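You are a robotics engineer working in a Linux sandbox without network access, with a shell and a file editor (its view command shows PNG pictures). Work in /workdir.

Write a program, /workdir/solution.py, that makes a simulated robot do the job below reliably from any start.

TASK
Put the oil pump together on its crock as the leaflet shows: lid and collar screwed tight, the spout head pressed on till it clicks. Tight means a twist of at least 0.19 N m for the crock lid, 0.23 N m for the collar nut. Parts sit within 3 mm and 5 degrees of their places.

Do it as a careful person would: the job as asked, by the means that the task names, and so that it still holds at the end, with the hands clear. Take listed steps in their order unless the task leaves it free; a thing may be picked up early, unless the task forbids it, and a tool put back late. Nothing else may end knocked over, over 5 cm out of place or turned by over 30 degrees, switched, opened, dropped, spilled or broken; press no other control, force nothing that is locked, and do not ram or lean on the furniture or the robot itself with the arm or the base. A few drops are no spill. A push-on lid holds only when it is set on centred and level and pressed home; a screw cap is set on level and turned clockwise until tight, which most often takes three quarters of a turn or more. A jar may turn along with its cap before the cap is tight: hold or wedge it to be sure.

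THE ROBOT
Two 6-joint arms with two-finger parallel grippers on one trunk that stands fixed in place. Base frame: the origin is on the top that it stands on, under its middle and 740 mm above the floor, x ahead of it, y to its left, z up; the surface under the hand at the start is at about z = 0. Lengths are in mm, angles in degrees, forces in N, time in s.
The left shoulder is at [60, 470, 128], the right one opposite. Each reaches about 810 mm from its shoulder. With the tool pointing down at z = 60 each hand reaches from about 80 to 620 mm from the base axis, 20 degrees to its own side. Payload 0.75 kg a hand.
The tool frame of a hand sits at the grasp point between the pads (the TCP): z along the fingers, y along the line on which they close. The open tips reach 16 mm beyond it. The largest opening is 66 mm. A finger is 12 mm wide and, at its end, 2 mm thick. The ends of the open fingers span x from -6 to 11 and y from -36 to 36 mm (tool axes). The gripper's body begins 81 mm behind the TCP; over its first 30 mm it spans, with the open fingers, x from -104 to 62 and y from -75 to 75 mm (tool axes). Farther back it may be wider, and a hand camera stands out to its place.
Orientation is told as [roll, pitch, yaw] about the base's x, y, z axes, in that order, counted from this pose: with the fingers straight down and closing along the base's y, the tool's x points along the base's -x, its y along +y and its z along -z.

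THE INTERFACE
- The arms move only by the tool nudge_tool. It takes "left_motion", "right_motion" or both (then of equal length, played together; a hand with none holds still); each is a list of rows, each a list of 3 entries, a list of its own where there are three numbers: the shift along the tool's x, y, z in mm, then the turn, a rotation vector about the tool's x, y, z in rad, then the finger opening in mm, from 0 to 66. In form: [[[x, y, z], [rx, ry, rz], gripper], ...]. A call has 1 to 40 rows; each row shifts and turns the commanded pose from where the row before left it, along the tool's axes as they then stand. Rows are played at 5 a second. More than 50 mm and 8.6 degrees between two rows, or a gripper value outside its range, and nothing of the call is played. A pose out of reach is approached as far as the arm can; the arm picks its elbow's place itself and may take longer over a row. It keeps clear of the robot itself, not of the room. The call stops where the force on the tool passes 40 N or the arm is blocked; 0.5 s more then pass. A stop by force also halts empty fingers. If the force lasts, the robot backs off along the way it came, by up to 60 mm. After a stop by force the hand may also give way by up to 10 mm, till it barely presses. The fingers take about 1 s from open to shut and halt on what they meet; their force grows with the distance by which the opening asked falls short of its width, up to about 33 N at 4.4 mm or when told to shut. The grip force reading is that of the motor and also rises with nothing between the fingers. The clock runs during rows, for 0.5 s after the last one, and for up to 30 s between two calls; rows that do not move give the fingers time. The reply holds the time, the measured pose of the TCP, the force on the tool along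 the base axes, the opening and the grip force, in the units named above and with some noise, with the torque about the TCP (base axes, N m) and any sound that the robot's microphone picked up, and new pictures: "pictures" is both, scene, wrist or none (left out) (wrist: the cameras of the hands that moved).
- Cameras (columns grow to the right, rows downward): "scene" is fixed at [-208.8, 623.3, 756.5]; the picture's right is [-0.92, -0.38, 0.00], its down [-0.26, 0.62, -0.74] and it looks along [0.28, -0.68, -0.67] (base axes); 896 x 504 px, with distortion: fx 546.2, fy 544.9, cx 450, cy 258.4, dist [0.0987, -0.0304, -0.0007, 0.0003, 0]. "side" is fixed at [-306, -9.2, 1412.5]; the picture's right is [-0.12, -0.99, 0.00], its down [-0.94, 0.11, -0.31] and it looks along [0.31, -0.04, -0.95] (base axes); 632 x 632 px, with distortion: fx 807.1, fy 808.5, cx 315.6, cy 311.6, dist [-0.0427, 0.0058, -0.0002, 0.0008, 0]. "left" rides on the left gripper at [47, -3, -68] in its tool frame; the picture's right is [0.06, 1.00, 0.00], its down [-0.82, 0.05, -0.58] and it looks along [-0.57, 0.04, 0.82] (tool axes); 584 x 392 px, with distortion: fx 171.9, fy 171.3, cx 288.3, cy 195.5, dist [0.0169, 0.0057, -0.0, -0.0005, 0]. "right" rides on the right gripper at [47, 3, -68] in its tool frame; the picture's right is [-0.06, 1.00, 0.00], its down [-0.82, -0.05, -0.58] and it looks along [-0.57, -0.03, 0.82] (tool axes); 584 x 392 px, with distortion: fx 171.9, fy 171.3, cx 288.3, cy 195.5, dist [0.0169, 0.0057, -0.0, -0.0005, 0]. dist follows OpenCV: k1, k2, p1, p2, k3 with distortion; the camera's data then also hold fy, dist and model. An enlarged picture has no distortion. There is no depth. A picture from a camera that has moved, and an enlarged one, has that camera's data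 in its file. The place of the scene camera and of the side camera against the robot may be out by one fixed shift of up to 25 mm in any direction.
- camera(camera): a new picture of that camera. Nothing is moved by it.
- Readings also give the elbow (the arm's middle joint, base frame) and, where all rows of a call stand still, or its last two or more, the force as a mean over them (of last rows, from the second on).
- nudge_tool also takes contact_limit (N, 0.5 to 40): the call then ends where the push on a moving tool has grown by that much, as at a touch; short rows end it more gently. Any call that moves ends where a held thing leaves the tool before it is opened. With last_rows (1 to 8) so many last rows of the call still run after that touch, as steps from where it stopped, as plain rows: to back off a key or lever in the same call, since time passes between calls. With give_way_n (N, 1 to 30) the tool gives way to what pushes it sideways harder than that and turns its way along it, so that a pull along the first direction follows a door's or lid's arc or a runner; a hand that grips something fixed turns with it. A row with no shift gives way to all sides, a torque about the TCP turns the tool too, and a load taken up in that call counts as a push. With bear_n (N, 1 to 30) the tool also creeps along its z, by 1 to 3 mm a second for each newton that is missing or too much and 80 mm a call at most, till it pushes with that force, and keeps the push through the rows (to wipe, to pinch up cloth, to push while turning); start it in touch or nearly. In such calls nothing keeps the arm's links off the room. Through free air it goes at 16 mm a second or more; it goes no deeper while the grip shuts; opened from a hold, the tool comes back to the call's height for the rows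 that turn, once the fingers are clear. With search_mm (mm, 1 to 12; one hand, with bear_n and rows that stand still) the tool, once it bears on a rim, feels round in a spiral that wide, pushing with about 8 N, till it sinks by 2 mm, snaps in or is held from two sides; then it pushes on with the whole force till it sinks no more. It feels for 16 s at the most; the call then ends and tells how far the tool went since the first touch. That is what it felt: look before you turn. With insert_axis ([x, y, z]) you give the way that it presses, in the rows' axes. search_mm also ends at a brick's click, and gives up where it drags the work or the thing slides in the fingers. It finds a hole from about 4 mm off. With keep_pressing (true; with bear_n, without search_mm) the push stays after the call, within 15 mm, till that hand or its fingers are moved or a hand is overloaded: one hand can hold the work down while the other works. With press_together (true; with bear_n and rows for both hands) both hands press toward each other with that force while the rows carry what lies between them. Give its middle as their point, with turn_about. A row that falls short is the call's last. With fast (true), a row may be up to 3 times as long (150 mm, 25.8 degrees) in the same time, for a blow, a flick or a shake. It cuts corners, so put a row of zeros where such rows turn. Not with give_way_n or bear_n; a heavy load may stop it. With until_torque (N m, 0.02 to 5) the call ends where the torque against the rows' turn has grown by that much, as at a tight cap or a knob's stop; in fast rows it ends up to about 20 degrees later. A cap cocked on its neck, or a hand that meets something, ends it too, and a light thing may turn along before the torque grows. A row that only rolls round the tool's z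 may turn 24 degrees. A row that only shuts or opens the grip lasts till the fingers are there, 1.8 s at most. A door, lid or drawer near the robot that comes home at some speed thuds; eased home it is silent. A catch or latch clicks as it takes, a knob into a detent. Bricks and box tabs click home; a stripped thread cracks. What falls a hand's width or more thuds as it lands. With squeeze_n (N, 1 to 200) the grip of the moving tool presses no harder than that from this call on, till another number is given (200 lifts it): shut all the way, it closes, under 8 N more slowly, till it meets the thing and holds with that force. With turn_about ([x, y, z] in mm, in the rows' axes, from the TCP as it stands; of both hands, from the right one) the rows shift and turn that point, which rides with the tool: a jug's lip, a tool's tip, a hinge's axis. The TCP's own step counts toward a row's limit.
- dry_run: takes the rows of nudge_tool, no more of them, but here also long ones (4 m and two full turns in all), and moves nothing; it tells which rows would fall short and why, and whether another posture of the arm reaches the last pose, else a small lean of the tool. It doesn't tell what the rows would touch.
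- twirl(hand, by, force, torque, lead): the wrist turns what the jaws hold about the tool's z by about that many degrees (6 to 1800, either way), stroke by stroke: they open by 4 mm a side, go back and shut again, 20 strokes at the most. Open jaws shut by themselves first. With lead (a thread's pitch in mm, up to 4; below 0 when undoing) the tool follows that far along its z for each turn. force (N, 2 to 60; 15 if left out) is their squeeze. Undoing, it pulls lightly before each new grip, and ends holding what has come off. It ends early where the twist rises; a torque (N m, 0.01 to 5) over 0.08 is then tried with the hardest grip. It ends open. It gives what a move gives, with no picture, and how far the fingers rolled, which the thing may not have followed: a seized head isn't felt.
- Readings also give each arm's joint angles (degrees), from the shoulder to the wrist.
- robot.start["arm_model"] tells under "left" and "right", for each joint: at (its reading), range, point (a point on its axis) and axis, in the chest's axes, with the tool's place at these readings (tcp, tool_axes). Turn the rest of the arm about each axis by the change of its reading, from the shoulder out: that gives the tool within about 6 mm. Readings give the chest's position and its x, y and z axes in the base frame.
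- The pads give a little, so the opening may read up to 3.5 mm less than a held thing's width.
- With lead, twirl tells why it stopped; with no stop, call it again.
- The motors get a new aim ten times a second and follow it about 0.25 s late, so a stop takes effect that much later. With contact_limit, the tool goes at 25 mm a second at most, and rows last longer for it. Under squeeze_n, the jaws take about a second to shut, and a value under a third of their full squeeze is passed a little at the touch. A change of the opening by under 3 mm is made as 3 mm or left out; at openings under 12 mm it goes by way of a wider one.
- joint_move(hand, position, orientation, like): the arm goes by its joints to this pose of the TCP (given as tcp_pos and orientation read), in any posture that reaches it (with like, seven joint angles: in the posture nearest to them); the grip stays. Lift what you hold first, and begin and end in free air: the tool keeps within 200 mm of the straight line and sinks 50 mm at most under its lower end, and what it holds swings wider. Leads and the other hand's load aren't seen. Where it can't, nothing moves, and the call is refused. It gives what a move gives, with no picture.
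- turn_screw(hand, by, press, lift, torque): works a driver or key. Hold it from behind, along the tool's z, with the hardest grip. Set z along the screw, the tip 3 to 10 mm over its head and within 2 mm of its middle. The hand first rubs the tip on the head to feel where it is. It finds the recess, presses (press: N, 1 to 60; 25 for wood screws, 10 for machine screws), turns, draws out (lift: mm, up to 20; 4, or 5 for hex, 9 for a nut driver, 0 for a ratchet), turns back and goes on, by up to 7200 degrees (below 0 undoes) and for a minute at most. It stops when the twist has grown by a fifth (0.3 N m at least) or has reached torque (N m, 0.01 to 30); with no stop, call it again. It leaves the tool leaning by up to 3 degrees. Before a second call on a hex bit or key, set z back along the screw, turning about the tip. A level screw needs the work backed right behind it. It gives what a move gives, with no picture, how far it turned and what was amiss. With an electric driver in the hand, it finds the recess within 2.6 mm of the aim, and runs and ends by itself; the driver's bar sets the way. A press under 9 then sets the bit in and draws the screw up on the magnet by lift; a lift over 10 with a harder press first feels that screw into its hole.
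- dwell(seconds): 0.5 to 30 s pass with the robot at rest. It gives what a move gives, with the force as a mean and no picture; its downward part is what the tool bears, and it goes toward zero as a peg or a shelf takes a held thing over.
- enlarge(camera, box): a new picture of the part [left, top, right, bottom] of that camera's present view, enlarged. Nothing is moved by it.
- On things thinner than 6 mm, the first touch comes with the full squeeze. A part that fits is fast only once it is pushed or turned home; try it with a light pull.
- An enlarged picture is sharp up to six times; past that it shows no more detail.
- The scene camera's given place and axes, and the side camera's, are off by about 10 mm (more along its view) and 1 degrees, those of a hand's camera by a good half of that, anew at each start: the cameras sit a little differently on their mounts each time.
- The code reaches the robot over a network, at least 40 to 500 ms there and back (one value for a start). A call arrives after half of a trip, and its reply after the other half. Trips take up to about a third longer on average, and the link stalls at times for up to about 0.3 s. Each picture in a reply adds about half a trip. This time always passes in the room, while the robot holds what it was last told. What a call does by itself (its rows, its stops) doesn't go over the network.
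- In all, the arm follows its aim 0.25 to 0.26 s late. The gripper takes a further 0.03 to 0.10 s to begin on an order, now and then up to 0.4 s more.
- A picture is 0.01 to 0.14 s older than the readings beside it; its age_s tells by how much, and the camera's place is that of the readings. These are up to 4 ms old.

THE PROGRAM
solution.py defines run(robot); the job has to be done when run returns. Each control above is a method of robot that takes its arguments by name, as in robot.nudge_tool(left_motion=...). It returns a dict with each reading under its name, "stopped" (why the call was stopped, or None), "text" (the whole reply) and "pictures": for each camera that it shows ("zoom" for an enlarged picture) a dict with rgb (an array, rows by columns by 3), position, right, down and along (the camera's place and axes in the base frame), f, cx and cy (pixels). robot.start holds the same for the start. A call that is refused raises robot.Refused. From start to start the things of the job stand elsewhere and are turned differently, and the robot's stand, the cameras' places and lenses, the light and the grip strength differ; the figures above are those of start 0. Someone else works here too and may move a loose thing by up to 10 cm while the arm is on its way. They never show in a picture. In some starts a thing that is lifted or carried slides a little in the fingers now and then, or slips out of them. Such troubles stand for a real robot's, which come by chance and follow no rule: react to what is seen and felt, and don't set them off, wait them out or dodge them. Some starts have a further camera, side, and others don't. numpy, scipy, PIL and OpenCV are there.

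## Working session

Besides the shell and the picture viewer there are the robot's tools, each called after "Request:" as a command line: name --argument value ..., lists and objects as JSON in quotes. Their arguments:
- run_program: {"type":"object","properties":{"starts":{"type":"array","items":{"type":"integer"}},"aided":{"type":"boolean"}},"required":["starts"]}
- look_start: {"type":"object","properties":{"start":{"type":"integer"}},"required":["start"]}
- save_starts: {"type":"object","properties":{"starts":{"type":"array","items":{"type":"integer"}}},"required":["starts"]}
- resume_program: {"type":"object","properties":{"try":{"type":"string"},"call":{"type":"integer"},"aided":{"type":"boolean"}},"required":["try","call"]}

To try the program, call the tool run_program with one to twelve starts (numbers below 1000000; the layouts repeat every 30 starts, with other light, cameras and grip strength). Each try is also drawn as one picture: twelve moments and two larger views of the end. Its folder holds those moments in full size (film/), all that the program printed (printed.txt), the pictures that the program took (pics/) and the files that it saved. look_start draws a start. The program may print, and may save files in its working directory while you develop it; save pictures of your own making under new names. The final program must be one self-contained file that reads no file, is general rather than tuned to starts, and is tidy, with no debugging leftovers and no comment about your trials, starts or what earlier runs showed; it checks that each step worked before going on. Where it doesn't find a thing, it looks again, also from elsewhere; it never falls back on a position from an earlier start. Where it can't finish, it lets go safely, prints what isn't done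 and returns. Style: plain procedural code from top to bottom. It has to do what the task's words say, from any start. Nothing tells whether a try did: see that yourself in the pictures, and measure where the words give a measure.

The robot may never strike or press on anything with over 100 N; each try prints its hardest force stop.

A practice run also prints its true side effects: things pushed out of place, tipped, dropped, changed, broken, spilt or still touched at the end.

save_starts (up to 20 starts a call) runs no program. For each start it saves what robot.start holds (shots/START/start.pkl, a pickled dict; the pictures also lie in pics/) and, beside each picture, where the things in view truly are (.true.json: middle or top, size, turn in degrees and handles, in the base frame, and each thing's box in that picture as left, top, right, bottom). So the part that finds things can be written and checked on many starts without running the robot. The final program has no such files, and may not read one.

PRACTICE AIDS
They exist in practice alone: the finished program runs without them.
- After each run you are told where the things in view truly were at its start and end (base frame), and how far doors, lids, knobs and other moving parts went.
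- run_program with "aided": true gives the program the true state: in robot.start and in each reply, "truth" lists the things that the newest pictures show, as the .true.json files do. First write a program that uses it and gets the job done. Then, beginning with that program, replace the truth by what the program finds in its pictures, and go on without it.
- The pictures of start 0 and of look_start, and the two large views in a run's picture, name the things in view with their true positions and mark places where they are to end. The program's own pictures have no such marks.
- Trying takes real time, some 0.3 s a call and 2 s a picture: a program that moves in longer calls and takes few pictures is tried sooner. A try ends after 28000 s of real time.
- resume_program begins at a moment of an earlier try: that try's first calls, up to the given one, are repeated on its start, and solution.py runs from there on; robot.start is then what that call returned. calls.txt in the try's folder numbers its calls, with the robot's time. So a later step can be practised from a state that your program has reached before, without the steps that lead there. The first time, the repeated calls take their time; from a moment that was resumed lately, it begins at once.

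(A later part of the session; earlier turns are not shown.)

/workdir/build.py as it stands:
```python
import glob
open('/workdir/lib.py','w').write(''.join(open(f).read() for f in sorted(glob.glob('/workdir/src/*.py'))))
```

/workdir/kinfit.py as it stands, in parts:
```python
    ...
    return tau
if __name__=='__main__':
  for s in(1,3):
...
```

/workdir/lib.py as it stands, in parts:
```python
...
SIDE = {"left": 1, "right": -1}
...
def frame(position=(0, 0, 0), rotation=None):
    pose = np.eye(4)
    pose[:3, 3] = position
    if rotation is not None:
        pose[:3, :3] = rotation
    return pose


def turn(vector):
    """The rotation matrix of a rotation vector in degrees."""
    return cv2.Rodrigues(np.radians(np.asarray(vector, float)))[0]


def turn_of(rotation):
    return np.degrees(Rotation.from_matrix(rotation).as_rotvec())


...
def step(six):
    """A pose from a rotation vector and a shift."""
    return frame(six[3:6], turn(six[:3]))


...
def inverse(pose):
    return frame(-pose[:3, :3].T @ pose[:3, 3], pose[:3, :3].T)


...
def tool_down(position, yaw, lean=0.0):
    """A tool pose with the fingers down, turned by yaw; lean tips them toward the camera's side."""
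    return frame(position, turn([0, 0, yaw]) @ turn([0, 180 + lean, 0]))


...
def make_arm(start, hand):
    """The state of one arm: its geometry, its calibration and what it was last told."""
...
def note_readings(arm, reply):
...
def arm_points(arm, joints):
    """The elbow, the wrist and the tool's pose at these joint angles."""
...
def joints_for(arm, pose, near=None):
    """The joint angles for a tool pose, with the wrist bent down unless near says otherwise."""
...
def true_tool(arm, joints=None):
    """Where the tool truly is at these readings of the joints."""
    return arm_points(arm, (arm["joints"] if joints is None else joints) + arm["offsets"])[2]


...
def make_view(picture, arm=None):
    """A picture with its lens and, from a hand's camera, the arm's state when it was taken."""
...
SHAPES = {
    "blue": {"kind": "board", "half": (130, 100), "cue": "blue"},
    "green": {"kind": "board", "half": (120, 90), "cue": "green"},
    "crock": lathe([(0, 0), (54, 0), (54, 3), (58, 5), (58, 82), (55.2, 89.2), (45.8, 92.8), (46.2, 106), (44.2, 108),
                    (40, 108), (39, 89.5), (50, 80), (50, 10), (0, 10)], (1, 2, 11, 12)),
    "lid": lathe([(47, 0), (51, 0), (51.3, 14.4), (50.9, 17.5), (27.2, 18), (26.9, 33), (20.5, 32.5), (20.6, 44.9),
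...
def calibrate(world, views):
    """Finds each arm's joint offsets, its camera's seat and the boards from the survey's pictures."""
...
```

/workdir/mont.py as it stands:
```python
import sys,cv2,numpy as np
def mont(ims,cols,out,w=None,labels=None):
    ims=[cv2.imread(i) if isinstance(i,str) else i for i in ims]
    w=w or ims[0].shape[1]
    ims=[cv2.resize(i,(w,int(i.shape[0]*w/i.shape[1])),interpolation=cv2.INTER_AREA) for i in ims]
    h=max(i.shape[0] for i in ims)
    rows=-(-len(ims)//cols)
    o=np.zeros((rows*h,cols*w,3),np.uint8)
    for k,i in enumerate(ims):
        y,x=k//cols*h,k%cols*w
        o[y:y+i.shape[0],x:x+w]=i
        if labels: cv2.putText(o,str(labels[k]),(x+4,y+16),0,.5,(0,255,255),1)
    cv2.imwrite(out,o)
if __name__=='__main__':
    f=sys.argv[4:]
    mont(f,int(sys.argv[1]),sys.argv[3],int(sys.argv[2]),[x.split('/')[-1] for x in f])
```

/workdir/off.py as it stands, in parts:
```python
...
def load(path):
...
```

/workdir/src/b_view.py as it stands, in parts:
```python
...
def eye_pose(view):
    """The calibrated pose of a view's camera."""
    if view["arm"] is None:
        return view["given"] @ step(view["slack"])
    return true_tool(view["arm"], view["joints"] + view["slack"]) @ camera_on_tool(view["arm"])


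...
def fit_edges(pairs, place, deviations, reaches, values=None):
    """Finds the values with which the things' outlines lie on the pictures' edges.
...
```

```bash
cd /workdir && cat > src/e_move.py <<'E'


# ---------------------------------------------------------------- moving the arms

def act(world, control, **arguments):
    """Calls one of the robot's controls and notes the readings that it gives."""
    reply = getattr(world["robot"], control)(**arguments)
    for arm in world["arms"].values():
        note_readings(arm, reply)
    return reply


def reading_for(arm, pose, near=None):
    """The joint readings at which the tool truly has this pose."""
    return joints_for(arm, pose, near) - arm["offsets"]


def row(move, grip):
    return [move[:3, 3].tolist(), np.radians(turn_of(move[:3, :3])).tolist(), float(np.clip(grip, 0, 66))]


def pause(grip, count):
    return [row(np.eye(4), grip)] * count


def rows_through(arm, goals, pace):
    """Rows along straight lines through these true poses, turning the way that the joints allow."""
    rows, joints, here = [], arm["joints"], arm["read"]
    for goal in goals:
        final = reading_for(arm, goal)
        begin, end = here[:3, 3], arm_points(arm, final)[2][:3, 3]
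        turns = [arm_points(arm, joints + share * (final - joints))[2][:3, :3] for share in np.linspace(0, 1, 9)]
        sweep = 8 * max(np.linalg.norm(turn_of(a.T @ b)) for a, b in zip(turns, turns[1:]))
        count = int(max(np.linalg.norm(end - begin) / pace, sweep / 8)) + 1
        for share in np.arange(1, count + 1) / count:
            pose = frame(begin + share * (end - begin), arm_points(arm, joints + share * (final - joints))[2][:3, :3])
            rows.append(row(inverse(here) @ pose, arm["grip"]))
            here = pose
        joints = final
    return rows


def play(world, rows, **options):
    """Plays rows for one hand or both, in as many calls as it takes; ends at the first stop."""
    count = max(map(len, rows.values()))
    rows = {hand: own + pause(world["arms"][hand]["grip"], count - len(own)) for hand, own in rows.items()}
    for first in range(0, count, 40):
        reply = act(world, "nudge_tool", pictures="none", **options,
                    **{hand + "_motion": own[first:first + 40] for hand, own in rows.items()})
        if reply["stopped"]:
            break
    return reply


def move(world, arm, *goals, pace=35, **options):
    return play(world, {arm["name"]: rows_through(arm, goals, pace) + pause(arm["grip"], 1)}, **options)


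def set_grip(world, arm, opening, **options):
    arm["grip"] = opening
    return play(world, {arm["name"]: pause(opening, 2)}, **options)


def look(world, arm, box):
    reply = world["robot"].enlarge(camera=arm["name"], box=[int(round(edge)) for edge in box])
    return make_view(reply["pictures"]["zoom"], arm)


SURVEY = [((190, 260, 270), (0, 0, 0)), ((170, 330, 250), (0, 0, -90)), ((120, 220, 250), (0, 0, -150)),
          ((160, 220, 250), (25, 0, -45)), ((170, 170, 250), (0, -20, 0)), ((170, 200, 250), (0, 0, -90)),
          ((170, 200, 250), (0, 20, -60))]
WIDE = (120, 0, 464, 230)


def mirrored(arm, position, angles):
    """A pose that is given for the left hand, for either hand."""
    side = arm["side"]
    rotation = Rotation.from_euler("xyz", np.multiply(angles, [side, 1, side]), degrees=True).as_matrix()
    return frame(np.multiply(position, [1, side, 1]), rotation @ turn([0, 180, 0]))


def survey(world):
    """Takes both hands over their sides of the table; returns the pictures."""
    arms, views = world["arms"].values(), []
    play(world, {arm["name"]: rows_through(arm, [mirrored(arm, (260, 200, 290), (0, 0, 0))], 35) for arm in arms})
    for position, angles in SURVEY:
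        play(world, {arm["name"]: rows_through(arm, [mirrored(arm, position, angles)], 35) + pause(66, 2) for arm in arms})
        views += [look(world, arm, WIDE) for arm in arms]
    return views
E
cat > dev.py <<'E'
import sys,pickle,time,os
sys.path.insert(0,'/workdir')
from lib import *
np.set_printoptions(suppress=True,linewidth=200,precision=2)
NAMES={'crock lid':'lid','collar nut':'collar','spout head':'spout','pump barrel':'barrel','valve ball':'ball','pump spring':'spring','piston rod':'rod','stoneware crock':'crock','blue drying board':'blue','green drying board':'green'}
class Spy:
    """records every call, keeps the newest truth"""
    def __init__(s,robot):
        s.robot=robot; s.start=robot.start; s.Refused=robot.Refused; s.log=[('start',{},robot.start)]; s.T={}; s.eat(robot.start)
    def eat(s,r):
        for t in r.get('truth',[]) or []: s.T[NAMES.get(t['name'],t['name'])]=t
    def __getattr__(s,n):
        f=getattr(s.robot,n)
        def g(**k):
            r=f(**k); s.log.append((n,k,r)); s.eat(r); return r
        return g
    def save(s): pickle.dump(s.log,open('log.pkl','wb'))
def tpose(t,name):
    if name in('blue','green'): return frame(np.r_[t['centre'][:2],0],turn([0,0,t['yaw']+90]))
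    return frame(np.r_[t['centre'][:2],t['foot_top_z'][0]])
def begin(robot):
    spy=Spy(robot); world={'robot':spy,'arms':{h:make_arm(robot.start,h) for h in SIDE},'things':{}}
    V=survey(world); calibrate(world,V); world['views']=V
    return spy,world
def keep(world,name='world.pkl'):
    pickle.dump({'arms':world['arms'],'things':world['things'],'T':world['robot'].T,'n':len(world['robot'].log)-1},open(name,'wb'))
def again(robot,path):
    d=pickle.load(open(path,'rb')); spy=Spy(robot); spy.T={**d['T'],**spy.T}
    world={'robot':spy,'arms':d['arms'],'things':d['things']}
    if 'left_tcp_pos' in robot.start:
        for a in world['arms'].values(): note_readings(a,robot.start)
    return spy,world
def say(tag,arm,r=None):
    p=true_tool(arm); h=arm['name']
    print(tag,p[:3,3].round(1),'tilt',p[:2,2].round(3),'j6',arm['joints'][5].round(1),'F',arm['force'],'M',r and r[h+'_torque'],'w',arm['width'],r and r['stopped'],r and r['clock'])
E
cat > solution.py <<'E'
import sys; sys.path.insert(0,'/workdir')
from dev import *
def run(robot):
    spy,w=begin(robot); keep(w)
    L,R=w['arms']['left'],w['arms']['right']
    move(w,L,mirrored(L,(200,300,260),(0,0,-60)))
    home=tool_down([187,-20,190],75)
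    move(w,R,home); q0=R['joints'].copy(); p0=R['read'].copy()
    t=time.time()
    def st(d,n=1,pic=False):
        for i in range(n):
            r=play(w,{'right':[row(frame(p0[:3,:3].T@d),66)]+pause(66,1)})
            st.c=st.c+d
            print(st.c,(R['read']-p0)[:3,3],R['joints']-q0,R['force'],r['right_torque'],r['clock'])
        if pic: look(w,R,[180,40,404,190])
    st.c=np.zeros(3)
    for ax in np.eye(3):
        st(10*ax); st(1*ax,2,True); st(-1*ax,12); st(-12*ax,1,True); st(12*ax,1,True)
    print(time.time()-t)
    r=act(w,'dwell',seconds=3); print((R['read']-p0)[:3,3],r['text'])
    for d in ([40,0,0],[-40,0,0],[0,40,0],[0,-40,0],[0,0,40],[0,0,-30]):
        st(np.array(d,float)); st(-np.array(d,float),1,True)
    for a in (20,-20):
        for sg in (1,-1): play(w,{'right':[row(step([0,0,a*sg,0,0,0]),66)]+pause(66,1)})
        print(R['joints']-q0); look(w,R,[180,40,404,190])
    spy.save()
E
python build.py
```

```text
(no output)
```

Request:
run_program --starts '[1,3]' --aided true

```text
start 1: the program ran to its end; ended at 99 s after 109 calls; force stops 0; side effects: none; picture: runs/006_start1/film.png
truly, at the start (base frame, mm): pump barrel middle [170.0, -296.0, 68.0], turned -62.0 degrees; valve ball middle [283.0, -202.0, 17.0], turned 152.0 degrees; pump spring middle [157.0, -171.0, 34.0], turned 83.0 degrees; piston rod middle [117.0, -290.0, 56.0], turned -90.0 degrees; crock lid middle [227.0, 220.0, 31.0], turned -90.0 degrees; collar nut middle [131.0, 85.0, 11.0], turned -100.0 degrees; spout head middle [6.0, 307.0, 17.0], turned -67.0 degrees; oil pump leaflet middle [435.0, -29.0, 133.0], turned -97.0 degrees; stoneware crock middle [187.0, -20.0, 54.0], turned -90.0 degrees; blue drying board middle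 [167.0, 220.0, 4.0], turned -90.0 degrees; green drying board middle [167.0, -250.0, 15.0], turned -90.0 degrees
truly, at the end (base frame, mm): pump barrel middle [170.0, -296.0, 68.0], turned -62.0 degrees; valve ball middle [283.0, -202.0, 17.0], turned 152.0 degrees; pump spring middle [157.0, -171.0, 34.0], turned 83.0 degrees; piston rod middle [117.0, -290.0, 56.0], turned -90.0 degrees; crock lid middle [227.0, 220.0, 31.0], turned -90.0 degrees; collar nut middle [131.0, 85.0, 11.0], turned -100.0 degrees; spout head middle [6.0, 307.0, 17.0], turned -67.0 degrees; stoneware crock middle [187.0, -20.0, 54.0], turned -90.0 degrees; oil pump leaflet middle [435.0, -29.0, 133.0], turned -97.0 degrees; blue drying board middle [167.0, 220.0, 4.0], turned -90.0 degrees; green drying board middle [167.0, -250.0, 15.0], turned -90.0 degrees
1.36 -0.06  0.27 -0.14] [0.7 3.  5.1] [-0.37, 0.12, 0.0] 76.6
[  0.   0. -12.] [ -0.7   4.9 -10. ] [ 0.27  0.63  0.92 -0.06 -2.06 -0.09] [1.5 5.4 3.9] [-0.34, 0.12, -0.02] 77.6
[0. 0. 0.] [-0.9  4.2 -0.9] [ 0.28  0.62 -0.81 -0.08 -0.12 -0.12] [ -2.8 -10.8  -4.5] [0.37, -0.11, -0.01] 78.6
69.76161861419678
[-0.9  4.4 -0.5] clock: 82.3
left_tcp_pos: [204.6, 309.4, 256.2]
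left_orientation: [1.9, 2.9, -62.1]
left_force: [0.8, -0.4, 0.5]
left_mean force: [0.42, -0.57, 0.07]
left_torque: [0.03, 0.01, 0.02]
left_gripper_width: 65.9
left_grasp_force: 0.0
left_joint angles: [50.2, -25.2, 0.0, 109.4, -2.4, 98.3, -12.2]
left_elbow: [12.9, 527.0, 425.0]
right_tcp_pos: [183.3, -14.8, 187.1]
right_orientation: [1.6, -0.1, 78.5]
right_force: [-1.5, -8.0, -3.5]
right_mean force: [-2.63, -8.97, -4.25]
right_torque: [0.29, -0.06, -0.01]
right_gripper_width: 65.9
right_grasp_force: 0.2
right_joint angles: [74.2, 22.9, 0.0, 66.0, 1.6, 91.1, -4.3]
right_elbow: [106.9, -305.1, 380.8]
chest position: [-0.0, 0.1, 128.0]
chest axes: [[1.0, 0.0, 0.0], [0.0, 1.0, 0.0], [0.0, 0.0, 1.0]]
[40.  0.  0.] [38.5  3.5  1.8] [-4.27  3.1  -5.26 -0.04  1.67 -4.22] [ -5.4 -13.6  -6.3] [0.31, -0.2, -0.02] 83.3
[0. 0. 0.] [-4.2  3.1 -8. ] [ 0.62  0.98  0.   -0.05 -0.28 -0.09] [ 4.6 17.5  2.4] [-0.31, 0.1, 0.03] 84.3
[-40.   0.   0.] [-43.3   3.8  -7.4] [ 5.34 -0.77  2.61 -0.07 -1.18  4.51] [ 2.  17.1  3.6] [-0.32, 0.13, 0.05] 85.4
[0. 0. 0.] [-2.8  2.6  1.6] [ 0.44 -0.08 -0.19 -0.06 -0.35  0.33] [ -3.1 -13.   -4.9] [0.36, -0.11, 0.0] 86.4
[ 0. 40.  0.] [-5.  42.5  1.2] [  1.9    9.58 -15.86  -0.06   5.73   1.56] [ -3.8 -16.5  -5.4] [0.33, -0.08, 0.02] 87.5
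[0. 0. 0.] [-3.1  5.7 -9.3] [ 0.58  1.68 -0.87 -0.05 -0.03  0.27] [ 5.3 17.8  3.5] [-0.35, 0.1, -0.01] 88.5
[  0. -40.   0.] [ -2.8 -34.3  -8. ] [-0.87 -6.66 11.59 -0.06 -4.3  -1.29] [ 4.3 14.9  2.9] [-0.34, 0.07, 0.04] 89.6
[0. 0. 0.] [-2.6  0.8 -1.5] [ 0.36 -0.45  0.99 -0.06 -1.14 -0.18] [ -2.7 -12.8  -4.5] [0.36, -0.08, 0.01] 90.6
[ 0.  0. 40.] [-2.6 -0.8 38.5] [ 0.3  -0.15 -7.15 -0.04  6.7  -0.11] [ -4.2 -14.8  -6.5] [0.3, -0.11, -0.01] 91.7
[0. 0. 0.] [-1.2  3.2  2.2] [ 0.27  0.   -0.43 -0.04 -0.38 -0.15] [0.2 0.5 4. ] [-0.31, 0.06, 0.01] 92.7
[  0.   0. -30.] [ -1.2   3.7 -28.7] [ 0.28  0.32  4.99 -0.04 -6.11 -0.19] [0.7 0.8 5.1] [-0.35, 0.12, 0.03] 93.8
[0. 0. 0.] [-1.6  2.4 -4.8] [ 0.3   0.18  0.63 -0.08 -1.11 -0.13] [ -1.3 -10.2  -3.8] [0.31, -0.1, -0.01] 94.8
[ 0.3   0.22  0.06 -0.07 -0.69  0.08]
[ 0.3   0.29 -0.51 -0.05 -0.37 -0.41]

start 3: the program ran to its end; ended at 116 s after 109 calls; force stops 0; side effects: none; picture: runs/006_start3/film.png
truly, at the start (base frame, mm): pump barrel middle [49.0, -223.0, 68.0], turned 72.0 degrees; valve ball middle [117.0, -205.0, 17.0], turned -90.0 degrees; pump spring middle [266.0, -180.0, 34.0], turned 40.0 degrees; piston rod middle [117.0, -290.0, 56.0], turned -90.0 degrees; crock lid middle [225.0, 186.0, 31.0], turned -170.0 degrees; collar nut middle [104.0, 88.0, 11.0], turned -90.0 degrees; spout head middle [4.0, 277.0, 17.0], turned -120.0 degrees; oil pump leaflet middle [439.0, 55.0, 133.0], turned -98.0 degrees; stoneware crock middle [187.0, -20.0, 54.0], turned -90.0 degrees; blue drying board middle [167.0, 220.0, 4.0], turned -90.0 degrees; green drying board middle [167.0, -250.0, 15.0], turned -90.0 degrees
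truly, at the end (base frame, mm): pump barrel middle [49.0, -223.0, 68.0], turned 72.0 degrees; valve ball middle [117.0, -205.0, 17.0], turned -90.0 degrees; pump spring middle [266.0, -180.0, 34.0], turned 40.0 degrees; piston rod middle [117.0, -290.0, 56.0], turned -90.0 degrees; crock lid middle [225.0, 186.0, 31.0], turned -170.0 degrees; collar nut middle [104.0, 88.0, 11.0], turned -90.0 degrees; spout head middle [4.0, 277.0, 17.0], turned -120.0 degrees; stoneware crock middle [187.0, -20.0, 54.0], turned -90.0 degrees; blue drying board middle [167.0, 220.0, 4.0], turned -90.0 degrees; oil pump leaflet middle [439.0, 55.0, 133.0], turned -98.0 degrees; green drying board middle [167.0, -250.0, 15.0], turned -90.0 degrees
.37 -0.15] [2.4 6.5 5.3] [-0.34, 0.1, 0.01] 89.3
[  0.   0. -12.] [ 2.1  3.9 -8.7] [-0.08  0.51  0.87 -0.08 -1.98 -0.16] [2.1 6.5 5.2] [-0.32, 0.1, -0.01] 90.4
[0. 0. 0.] [ 1.   2.6 -1.9] [-0.03  0.55 -0.5   0.   -0.14 -0.24] [ -3.7 -12.7  -5.8] [0.33, -0.1, -0.02] 91.8
81.05020022392273
[ 1.1  3.  -1.2] clock: 95.9
left_tcp_pos: [201.5, 308.2, 256.7]
left_orientation: [1.4, 1.9, -57.3]
left_force: [-0.1, -0.1, 0.6]
left_mean force: [-0.01, -0.5, 0.0]
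left_torque: [0.01, 0.06, -0.01]
left_gripper_width: 65.9
left_grasp_force: 0.0
left_joint angles: [50.3, -25.9, 0.0, 109.7, -1.6, 97.9, -7.3]
left_elbow: [11.1, 530.0, 424.0]
right_tcp_pos: [181.0, -13.7, 185.6]
right_orientation: [2.4, -0.6, 75.5]
right_force: [-1.8, -8.3, -4.0]
right_mean force: [-2.76, -10.23, -5.14]
right_torque: [0.28, -0.08, 0.0]
right_gripper_width: 65.9
right_grasp_force: 0.0
right_joint angles: [74.1, 22.5, 0.0, 66.9, 2.4, 90.0, -1.4]
right_elbow: [106.0, -306.0, 381.9]
chest position: [0.0, -0.1, 128.0]
chest axes: [[1.0, 0.0, 0.0], [0.0, 1.0, 0.0], [0.0, 0.0, 1.0]]
[40.  0.  0.] [41.8  1.4  2.3] [-4.71  3.04 -5.25 -0.04  1.99 -4.43] [ -5.8 -15.5  -5.9] [0.31, -0.19, -0.04] 97.0
[0. 0. 0.] [ 0.3  5.5 -6.2] [ 0.15  1.7  -1.49 -0.01  0.4  -0.33] [ 5.2 20.4  3.9] [-0.32, 0.09, 0.04] 98.1
[-40.   0.   0.] [-40.4   4.5  -3.2] [ 5.   -0.71  1.71 -0.11 -0.68  4.48] [ 3.6 17.5  5.2] [-0.33, 0.16, 0.01] 99.5
[0. 0. 0.] [2.3 0.3 3.1] [-0.22 -0.1  -0.43 -0.09  0.14 -0.12] [ -4.8 -15.9  -6.4] [0.33, -0.12, -0.03] 100.6
[ 0. 40.  0.] [ 1.2 44.2  3.7] [  1.27  10.67 -18.17  -0.09   7.05   1.26] [ -5.3 -19.9  -8.1] [0.32, -0.09, 0.0] 102.1
[0. 0. 0.] [ 3.   6.9 -4. ] [-0.07  2.17 -2.66 -0.11  1.09 -0.03] [ 5.5 18.6  4.6] [-0.34, 0.08, -0.01] 103.2
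[  0. -40.   0.] [  3.8 -32.2  -2.8] [-1.58 -6.05  9.68 -0.11 -3.16 -1.81] [ 4.6 16.3  3.8] [-0.34, 0.04, 0.01] 104.6
[0. 0. 0.] [2.2 4.  3.1] [-0.09  0.64 -1.58 -0.08  0.46 -0.37] [ -3.2 -15.2  -6.2] [0.32, -0.14, 0.03] 105.7
[ 0.  0. 40.] [ 2.6  3.4 43. ] [ -0.15   1.45 -10.53  -0.06   8.59  -0.1 ] [ -5.2 -16.7  -8.1] [0.29, -0.15, -0.02] 107.1
[0. 0. 0.] [ 2.4  4.5 -3.5] [-0.08  1.44 -1.6  -0.11  0.56 -0.16] [ 5.  17.3  4.8] [-0.35, 0.06, 0.01] 108.2
[  0.   0. -30.] [  2.2   4.6 -32.3] [-0.06  1.46  3.88 -0.09 -5.23 -0.37] [ 3.7 12.8  3.6] [-0.33, 0.1, 0.0] 109.7
[0. 0. 0.] [  1.9   2.6 -10.4] [-0.08  1.4  -0.21 -0.12 -0.27 -0.39] [-0.3 -0.7 -7. ] [0.34, -0.13, -0.02] 110.8
[-0.1   1.1  -0.29  0.09 -0.31  0.08]
[-0.08  1.13 -0.48 -0.01 -0.34 -0.49]
```

```bash
cd /workdir && head -52 runs/006_start3/printed.txt | cut -c1-130; cat > t7.py <<'E'
from dev import *
from off import show,mont
for s in (1,3):
    d=pickle.load(open(f'runs/006_start{s}/world.pkl','rb')); log=pickle.load(open(f'runs/006_start{s}/log.pkl','rb')); R=d['arms']['right']
    P=tpose(d['T']['crock'],'crock'); out=[]
    for n,k,r in log[d['n']+1:]:
        if n!='enlarge': note_readings(R,r); continue
        v=make_view(r['pictures']['zoom'],R); e=inverse(eye_pose(v))
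        x,sup=fit_edges([(v,SHAPES['crock'],())],lambda x:[e@P@step([0,0,0,*x])],[9,9,9],[10,7,4,2,1,.5])
        print(s,x,sup[0],R['force'])
E
python t7.py
```

```text
[10.  0.  0.] [10.   1.4  0.3] [-1.13  0.64 -1.05  0.02  0.06 -1.23] [ -4.3 -13.2  -5.6] [0.27, -0.06, -0.02] 32.8
[11.  0.  0.] [10.8  2.7  0.7] [-1.18  0.9  -1.54  0.03  0.2  -1.37] [ -5.6 -15.3  -5.6] [0.3, -0.11, -0.02] 33.9
[12.  0.  0.] [11.5  2.6  1. ] [-1.26  1.01 -1.76  0.03  0.42 -1.44] [ -4.8 -15.4  -6.3] [0.34, -0.13, -0.07] 35.0
[11.  0.  0.] [11.6  2.8  1.1] [-1.27  0.98 -1.74  0.03  0.32 -1.45] [-2.3 -7.4 -2.5] [0.04, -0.03, -0.03] 36.5
[10.  0.  0.] [11.6  2.9  1.1] [-1.26  1.   -1.77  0.03  0.33 -1.45] [ -2.7 -10.4  -3.7] [0.1, -0.05, 0.04] 37.6
[9. 0. 0.] [11.6  3.   1.1] [-1.26  1.02 -1.81  0.03  0.35 -1.45] [-1.7 -4.6 -1. ] [0.01, 0.01, 0.02] 38.7
[8. 0. 0.] [11.4  3.   1.1] [-1.24  1.01 -1.78  0.03  0.34 -1.42] [1.9 2.5 2.6] [-0.17, 0.04, 0.04] 39.8
[7. 0. 0.] [10.   3.4  0.8] [-1.06  1.   -1.71  0.03  0.27 -1.25] [-0.4 -3.2 -0.3] [0.18, -0.03, 0.0] 41.0
[6. 0. 0.] [8.7 3.7 1. ] [-0.9   1.06 -1.85  0.02  0.43 -1.08] [-1.3 -3.5 -0.8] [0.15, -0.01, 0.04] 42.1
[5. 0. 0.] [6.6 4.3 0.8] [-0.63  1.05 -1.8   0.02  0.38 -0.82] [1.9 5.3 3.4] [-0.1, 0.04, 0.02] 43.2
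[4. 0. 0.] [6.5 3.8 0.1] [-0.64  1.01 -1.6   0.02  0.33 -0.82] [ 2.8 10.2  4.3] [-0.26, 0.1, 0.03] 44.3
[3. 0. 0.] [5.8 3.8 0.1] [-0.55  0.97 -1.53  0.01  0.3  -0.74] [-0.3  1.6  1.2] [-0.03, 0.02, 0.01] 45.5
[2. 0. 0.] [4.6 4.3 0.3] [-0.4   1.   -1.62  0.01  0.35 -0.58] [2.6 9.4 4.7] [-0.23, 0.1, 0.01] 46.6
[1. 0. 0.] [ 3.6  4.3 -0.2] [-0.28  1.01 -1.55  0.01  0.35 -0.46] [ 4.  11.1  4.4] [-0.27, 0.13, 0.04] 47.7
[0. 0. 0.] [ 2.8  4.4 -0.3] [-0.18  0.98 -1.48  0.01  0.31 -0.37] [ 4.3 10.9  5.8] [-0.32, 0.15, 0.03] 48.8
[-12.   0.   0.] [-10.2   4.9  -6.4] [ 1.36  0.86 -0.12 -0.01 -0.28  1.05] [ 5.6 18.9  4.3] [-0.33, 0.15, 0.01] 49.9
[0. 0. 0.] [ 0.3  2.5 -5.3] [ 0.05  0.87 -0.35 -0.01 -0.12  0.05] [-2.2 -6.6 -6.4] [0.32, -0.1, -0.02] 51.4
[ 0. 10.  0.] [ 1.9 11.   1.1] [ 0.14  2.16 -3.61  0.01  0.95 -0.02] [ -3.9 -15.8  -6.1] [0.33, -0.05, 0.01] 53.0
[ 0. 11.  0.] [ 2.  13.1  1.3] [ 0.19  2.65 -4.43  0.01  1.28  0.05] [ -4.9 -16.6  -6.5] [0.33, -0.04, 0.01] 54.2
[ 0. 12.  0.] [ 1.8 13.7  1.9] [ 0.24  2.78 -4.75  0.01  1.47  0.1 ] [ -4.3 -16.9  -6.7] [0.37, -0.03, 0.03] 55.3
[ 0. 11.  0.] [ 1.8 13.8  2. ] [ 0.24  2.81 -4.81  0.01  1.5   0.1 ] [ -2.7 -10.6  -4.6] [0.3, -0.09, -0.01] 56.7
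[ 0. 10.  0.] [ 1.8 13.9  2. ] [ 0.24  2.83 -4.85  0.01  1.51  0.11] [1.1 3.  2.6] [-0.17, 0.1, 0.03] 57.8
[0. 9. 0.] [ 1.8 13.8  1.8] [ 0.24  2.8  -4.77  0.01  1.46  0.1 ] [1.3 7.1 4.3] [-0.23, 0.09, 0.0] 58.9
[0. 8. 0.] [ 1.6 13.   0.2] [ 0.24  2.84 -4.52  0.    1.48  0.1 ] [ 2.9 11.9  5.1] [-0.32, 0.08, -0.01] 60.0
[0. 7. 0.] [ 1.4 11.8 -3.8] [ 0.23  2.86 -3.78 -0.    1.13  0.08] [ 3.4 16.7  4.8] [-0.32, 0.13, 0.02] 61.1
[0. 6. 0.] [ 1.  10.9 -5.1] [ 0.25  2.78 -3.42 -0.01  1.04  0.09] [ 5.9 18.4  4.9] [-0.34, 0.11, 0.05] 62.3
[0. 5. 0.] [ 1.1 10.  -6.6] [ 0.21  2.74 -3.07 -0.01  0.93  0.05] [ 4.5 19.   5. ] [-0.35, 0.1, -0.01] 63.4
[0. 4. 0.] [ 1.1  9.8 -6.5] [ 0.2   2.62 -2.89 -0.01  0.77  0.03] [ 4.5 19.2  4.5] [-0.28, 0.1, -0.01] 64.7
[0. 3. 0.] [ 0.9  8.1 -7.5] [ 0.17  2.3  -2.2  -0.01  0.5  -0.01] [ 5.7 17.4  3.1] [-0.25, 0.03, 0.0] 65.8
[0. 2. 0.] [ 1.3  6.5 -7.1] [ 0.07  1.97 -1.75 -0.01  0.38 -0.11] [ 5.2 18.4  3.9] [-0.32, 0.06, 0.02] 66.9
[0. 1. 0.] [ 1.3  6.3 -7. ] [ 0.06  1.93 -1.7  -0.01  0.37 -0.12] [ 5.4 18.1  3.9] [-0.28, 0.09, 0.04] 68.0
[0. 0. 0.] [ 1.2  5.4 -6.6] [ 0.05  1.73 -1.45 -0.01  0.33 -0.14] [ 5.3 18.7  5. ] [-0.37, 0.12, 0.01] 69.1
[  0. -12.   0.] [ 1.1 -6.7 -6.3] [-0.35 -0.96  2.69 -0.01 -1.21 -0.6 ] [ 5.  17.8  4.3] [-0.34, 0.1, -0.01] 70.2
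[0. 0. 0.] [ 3.2  2.4 -0.6] [-0.3   0.33 -0.4   0.02 -0.41 -0.52] [ -3.8 -15.2  -6.1] [0.32, -0.09, 0.03] 71.7
[ 0.  0. 10.] [ 1.8  2.6 10.5] [-0.13  0.44 -2.69  0.01  1.86 -0.25] [ -4.7 -15.4  -7.2] [0.33, -0.09, 0.03] 73.1
[ 0.  0. 11.] [ 1.8  2.7 10.6] [-0.13  0.38 -2.62  0.02  1.75 -0.25] [ -4.5 -15.1  -6.3] [0.33, -0.08, 0.01] 74.2
[ 0.  0. 12.] [ 1.7  2.4 10.7] [-0.12  0.47 -2.78  0.01  2.02 -0.24] [ -3.1 -12.1  -5.7] [0.34, -0.05, 0.0] 75.3
[ 0.  0. 11.] [ 1.7  2.5 10.9] [-0.12  0.42 -2.73  0.01  1.92 -0.24] [ -1.9 -11.6  -5.7] [0.32, -0.08, -0.01] 76.7
[ 0.  0. 10.] [ 1.7  2.7 11. ] [-0.11  0.46 -2.82  0.01  1.97 -0.23] [-2.1 -8.9 -3.1] [0.15, -0.03, 0.0] 77.8
[0. 0. 9.] [ 1.7  2.7 11. ] [-0.11  0.46 -2.82  0.01  1.97 -0.23] [-0.6 -1.7  0.6] [-0.17, 0.07, 0.01] 79.0
[0. 0. 8.] [ 1.8  3.1 10.9] [-0.11  0.47 -2.82  0.02  1.86 -0.23] [-0.2  1.5  3.8] [-0.31, 0.11, 0.04] 80.1
[0. 0. 7.] [ 2.   3.3 10.6] [-0.09  0.36 -2.59 -0.08  1.53 -0.23] [0.9 2.9 4.6] [-0.35, 0.07, 0.01] 81.2
[0. 0. 6.] [2.1 3.4 8.5] [-0.1   0.45 -2.33 -0.08  1.28 -0.24] [1.8 7.2 5.3] [-0.32, 0.09, -0.01] 82.3
[0. 0. 5.] [2.1 3.3 8.2] [-0.1   0.43 -2.23 -0.08  1.21 -0.25] [1.2 2.5 3.5] [-0.26, 0.08, -0.02] 83.6
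[0. 0. 4.] [2.2 3.6 8. ] [-0.1   0.42 -2.17 -0.08  1.06 -0.16] [1.2 2.  3.1] [-0.35, 0.11, 0.02] 84.7
[0. 0. 3.] [2.  3.7 6.7] [-0.08  0.41 -1.92 -0.08  0.81 -0.14] [2.3 6.5 6. ] [-0.31, 0.09, 0.04] 85.9
[0. 0. 2.] [2.  3.8 6.2] [-0.07  0.51 -1.98 -0.08  0.87 -0.14] [1.9 6.2 4.8] [-0.35, 0.11, 0.01] 87.0
[0. 0. 1.] [2.1 3.8 4.1] [-0.08  0.5  -1.57 -0.08  0.47 -0.16] [2.2 6.3 4.7] [-0.31, 0.13, 0.04] 88.1
[0. 0. 0.] [1.9 3.7 3.7] [-0.06  0.47 -1.43 -0.08  0.37 -0.15] [2.4 6.5 5.3] [-0.34, 0.1, 0.01] 89.3
[  0.   0. -12.] [ 2.1  3.9 -8.7] [-0.08  0.51  0.87 -0.08 -1.98 -0.16] [2.1 6.5 5.2] [-0.32, 0.1, -0.01] 90.4
[0. 0. 0.] [ 1.   2.6 -1.9] [-0.03  0.55 -0.5   0.   -0.14 -0.24] [ -3.7 -12.7  -5.8] [0.33, -0.1, -0.02] 91.8
81.05020022392273
1 [ 1.45 -2.4   1.25] [  0.58 700.  ] [ -4.3 -12.6  -5. ]
1 [ 1.38 -2.49  1.52] [  0.6 697. ] [ 4.5 17.4  3.4]
1 [ 1.45 -2.28  1.44] [  0.62 706.  ] [-1.4 -6.1 -5. ]
1 [ 1.39 -2.33  1.57] [  0.61 666.  ] [-3.2 -9.2 -2.8]
1 [ 1.45 -2.4   1.48] [  0.61 649.  ] [ 5.3 17.2  3.2]
1 [ 1.58 -2.38  1.35] [  0.61 705.  ] [ -2.7 -14.1  -5. ]
1 [ 1.35 -2.16  1.41] [  0.59 679.  ] [ -4.1 -14.2  -5.9]
1 [ 1.47 -2.29  1.41] [  0.61 708.  ] [1.5 5.4 3.9]
1 [ 1.4  -2.43  1.57] [  0.61 707.  ] [ -2.8 -10.8  -4.5]
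1 [ 1.49 -2.36  1.71] [  0.61 701.  ] [ 4.6 17.5  2.4]
1 [ 1.27 -2.45  1.3 ] [  0.59 689.  ] [ -3.1 -13.   -4.9]
1 [ 1.46 -2.29  1.5 ] [  0.61 712.  ] [ 5.3 17.8  3.5]
1 [ 1.45 -2.53  1.63] [  0.6 688. ] [ -2.7 -12.8  -4.5]
1 [ 1.41 -2.62  1.14] [  0.6 695. ] [0.2 0.5 4. ]
1 [ 1.17 -2.7   1.58] [  0.6 696. ] [ -1.3 -10.2  -3.8]
1 [ 1.71 -2.37  1.39] [  0.61 696.  ] [ -3.2 -10.4  -2.6]
1 [ 1.4  -2.59  1.32] [  0.6 699. ] [-1.8 -7.1 -1.9]
3 [ 2.46 -2.73  2.86] [  0.57 669.  ] [ -4.8 -15.4  -6.3]
3 [ 2.39 -2.77  3.12] [  0.56 595.  ] [ 5.6 18.9  4.3]
3 [ 2.48 -2.89  2.98] [  0.56 604.  ] [-2.2 -6.6 -6.4]
3 [ 2.24 -2.82  2.79] [  0.57 694.  ] [ -4.3 -16.9  -6.7]
3 [ 2.2  -2.93  3.06] [  0.56 595.  ] [ 5.  17.8  4.3]
3 [ 2.25 -2.78  2.81] [  0.55 638.  ] [ -3.8 -15.2  -6.1]
3 [ 2.17 -3.04  2.96] [  0.55 656.  ] [ -3.1 -12.1  -5.7]
3 [ 2.4  -2.99  3.05] [  0.56 623.  ] [2.1 6.5 5.2]
3 [ 2.3  -2.82  2.95] [  0.56 626.  ] [ -3.7 -12.7  -5.8]
3 [ 2.26 -2.92  2.87] [  0.58 630.  ] [ 5.2 20.4  3.9]
3 [ 2.54 -2.86  2.74] [  0.55 630.  ] [ -4.8 -15.9  -6.4]
3 [ 2.14 -2.87  2.76] [  0.56 660.  ] [ 5.5 18.6  4.6]
3 [ 2.46 -2.92  2.88] [  0.56 664.  ] [ -3.2 -15.2  -6.2]
3 [ 2.56 -2.8   2.85] [  0.57 644.  ] [ 5.  17.3  4.8]
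3 [ 2.45 -2.9   2.97] [  0.57 598.  ] [-0.3 -0.7 -7. ]
3 [ 2.47 -3.06  2.99] [  0.57 608.  ] [-0.1 -0.9 -5.9]
3 [ 2.46 -2.79  2.79] [  0.57 617.  ] [ 3.5 11.2  0.8]
```

```bash
cd /workdir && cat > t8.py <<'E'
from dev import *
import matplotlib; matplotlib.use('Agg'); import matplotlib.pyplot as plt
E
python t8.py 2>&1 | tail -1; cat > t8.py <<'E'
from dev import *
def jac(arm,q):
    T=arm_points(arm,q)[2]; J=[]
    for i in range(6):
        U=arm_points(arm,q+1e-2*np.eye(6)[i])[2]; J.append(np.r_[(U-T)[:3,3]/1000/np.radians(1e-2),turn_of(U[:3,:3]@T[:3,:3].T)/1e-2])
    return np.array(J)
def plot(D,out):
    im=np.full((2*330,3*500,3),255,np.uint8)
    for j in range(6):
        x0,y0=j%3*500,j//3*330; X=np.concatenate([d[0][:,j] for d in D]); Y=np.concatenate([d[1][:,j] for d in D]); sx,sy=np.abs(X).max()*1.1,np.abs(Y).max()*1.1
        cv2.line(im,(x0,y0+165),(x0+490,y0+165),(0,0,0)); cv2.line(im,(x0+250,y0),(x0+250,y0+325),(0,0,0)); cv2.putText(im,f'j{j+1} x±{sx:.2f} y±{sy:.2f}'.replace('±','+-'),(x0+5,y0+18),0,.5,(0,0,0))
        for d,c in zip(D,[(255,0,0),(0,0,255),(0,160,0),(200,0,200)]):
            for x,y in zip(d[0][:,j],d[1][:,j]): cv2.circle(im,(int(x0+250+x/sx*240),int(y0+165-y/sy*160)),2,c,-1)
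    cv2.imwrite(out,im)
if __name__=='__main__':
  D=[]
  for s in (1,3):
    log=pickle.load(open(f'runs/006_start{s}/log.pkl','rb'))
    for h in ('right','left'):
        a=make_arm(log[0][2],h); cmd=a['read'].copy(); E=[];Tq=[];Mv=[]
        for n,k,r in log[1:]:
            if n!='nudge_tool' or h+'_motion' not in k: continue
            for sh,rv,g in k[h+'_motion']: cmd=cmd@frame(sh,turn(np.degrees(rv)))
            q=a['joints']; note_readings(a,r); E.append(joints_for(a,cmd)-a['joints']); Tq.append(jac(a,a['joints'])@np.r_[a['force'],r[h+'_torque']]); Mv.append(a['joints']-q)
        D.append((np.array(E),np.array(Tq),np.array(Mv)))
        if h=='right':
            print([np.polyfit(D[-1][1][10:,j],D[-1][0][10:,j],1).round(2) for j in range(6)])
  plot(D,'v/a.png'); plot([(np.tanh(d[2]),d[1]) for d in D],'v/b.png')
  cv2.imwrite('v/a.png',np.vstack([cv2.imread('v/a.png'),cv2.imread('v/b.png')]))
E
python t8.py
```

```text
ModuleNotFoundError: No module named 'matplotlib'
[array([-0.09, -0.23]), array([0.17, 0.01]), array([-0.13, -0.02]), array([-0.04,  0.57]), array([ 0.11, -0.11]), array([-2.8 , -0.16])]
[array([-0.03, -0.15]), array([ 0.12, -0.51]), array([-0.09,  0.42]), array([-0.04,  0.56]), array([ 0.06, -0.51]), array([-3.41, -0.17])]
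```

View /workdir/v/a.png

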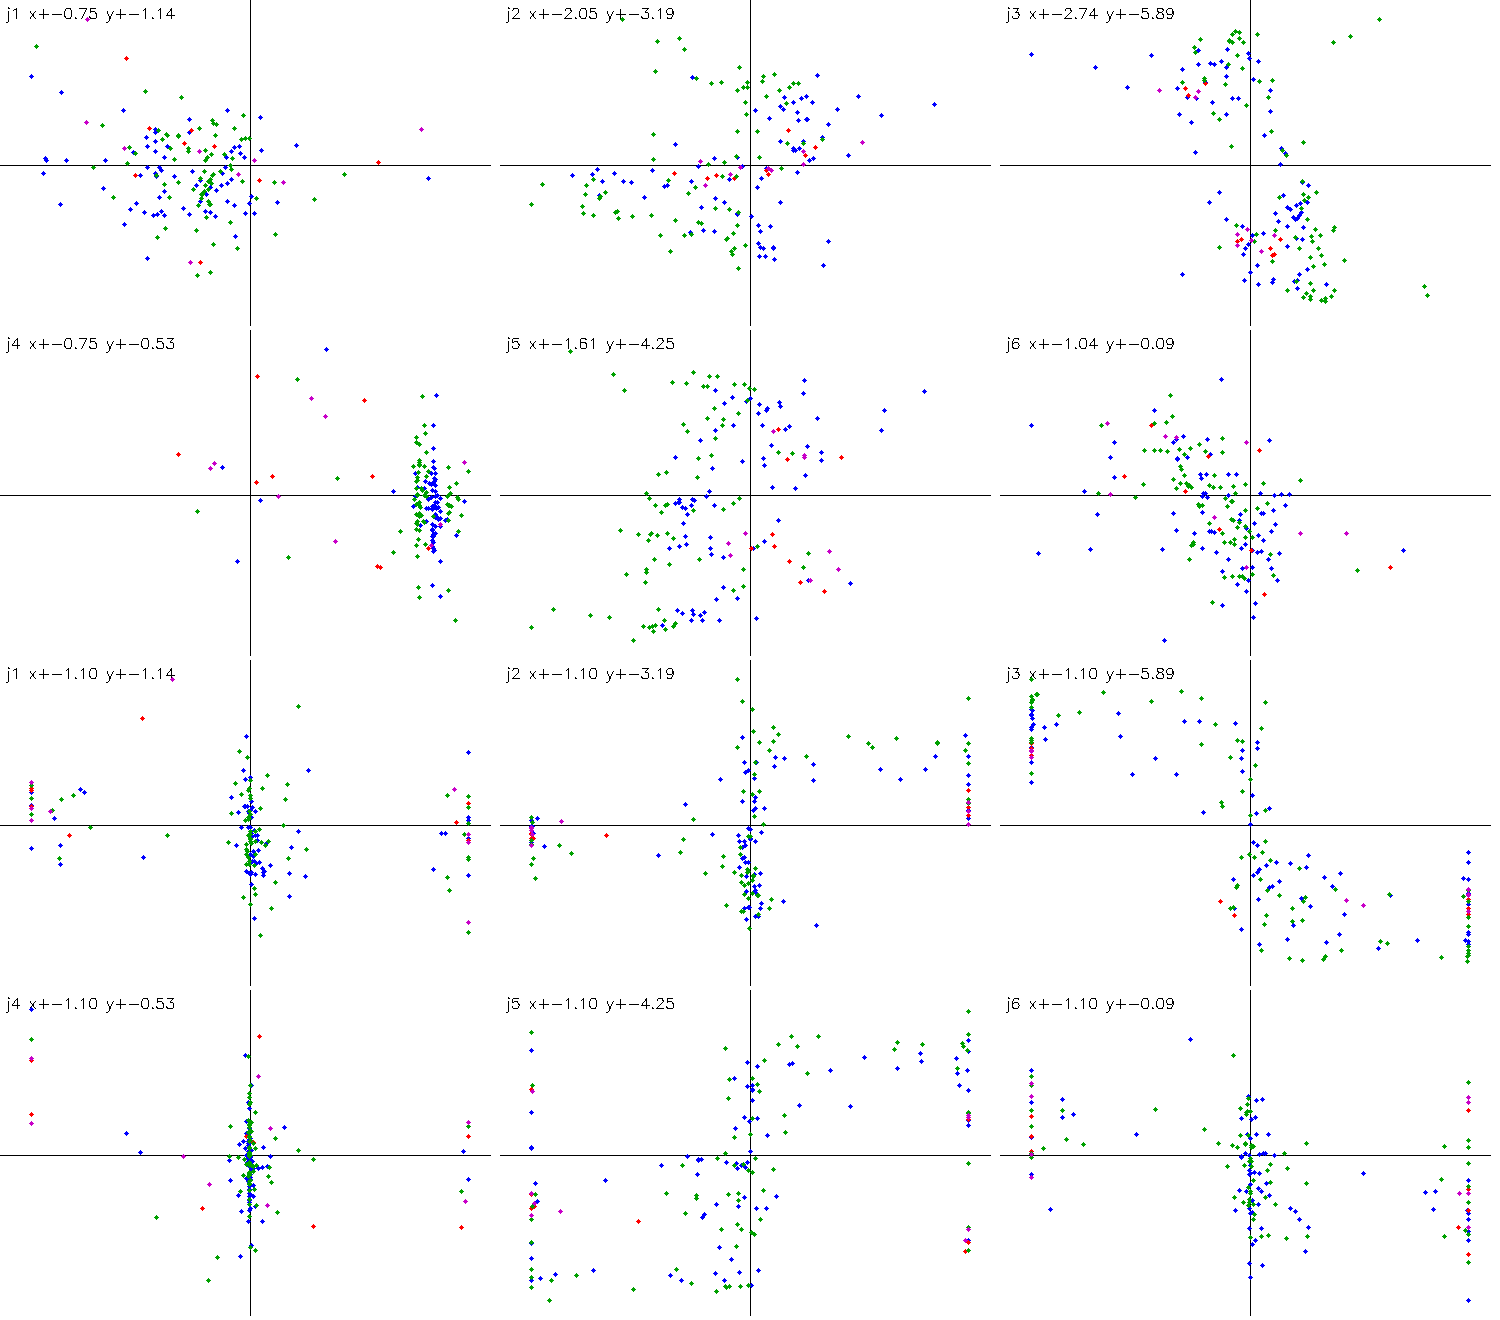

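```bash
cd /workdir && cat > solution.py <<'E'
import sys; sys.path.insert(0,'/workdir')
from dev import *
def run(robot):
    spy=Spy(robot); w={'robot':spy,'arms':{h:make_arm(robot.start,h) for h in SIDE},'things':{}}
    L,R=w['arms']['left'],w['arms']['right']
    play(w,{a['name']:rows_through(a,[mirrored(a,(260,200,290),(0,0,0)),mirrored(a,(200,300,260),(0,0,-60))],35) for a in (L,R)})
    rng=np.random.default_rng(0)
    def jog(dq,still=1):
        q=R['joints'].copy(); A=arm_points(R,q)[2]; B=arm_points(R,q+dq)[2]
        r=play(w,{'right':[row(inverse(A)@B,66)]+pause(66,still)})
        return r
    for home in (tool_down([187,-20,200],75),tool_down([150,-280,160],60)):
        move(w,R,home); q0=R['joints'].copy()
        for i in range(4): r=jog(np.zeros(6),i*3); print('zero',R['joints']-q0,R['force'],r.get('right_mean force'))
        for j in range(5):
            s=[.15,.3,.25,.25,.2][j]; c=0; out=[]; q0=R['joints'].copy()
            for d in [6*s,s,s]+[-s]*9+[s]*8:
                c+=d; r=jog(d*np.eye(6)[j]); out.append((round(c,2),round(float(R['joints'][j]-q0[j]),2)))
            jog(-c*np.eye(6)[j]); print('j',j+1,out,R['joints']-q0)
    spy.save()
E
```

```text
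(no output)
```

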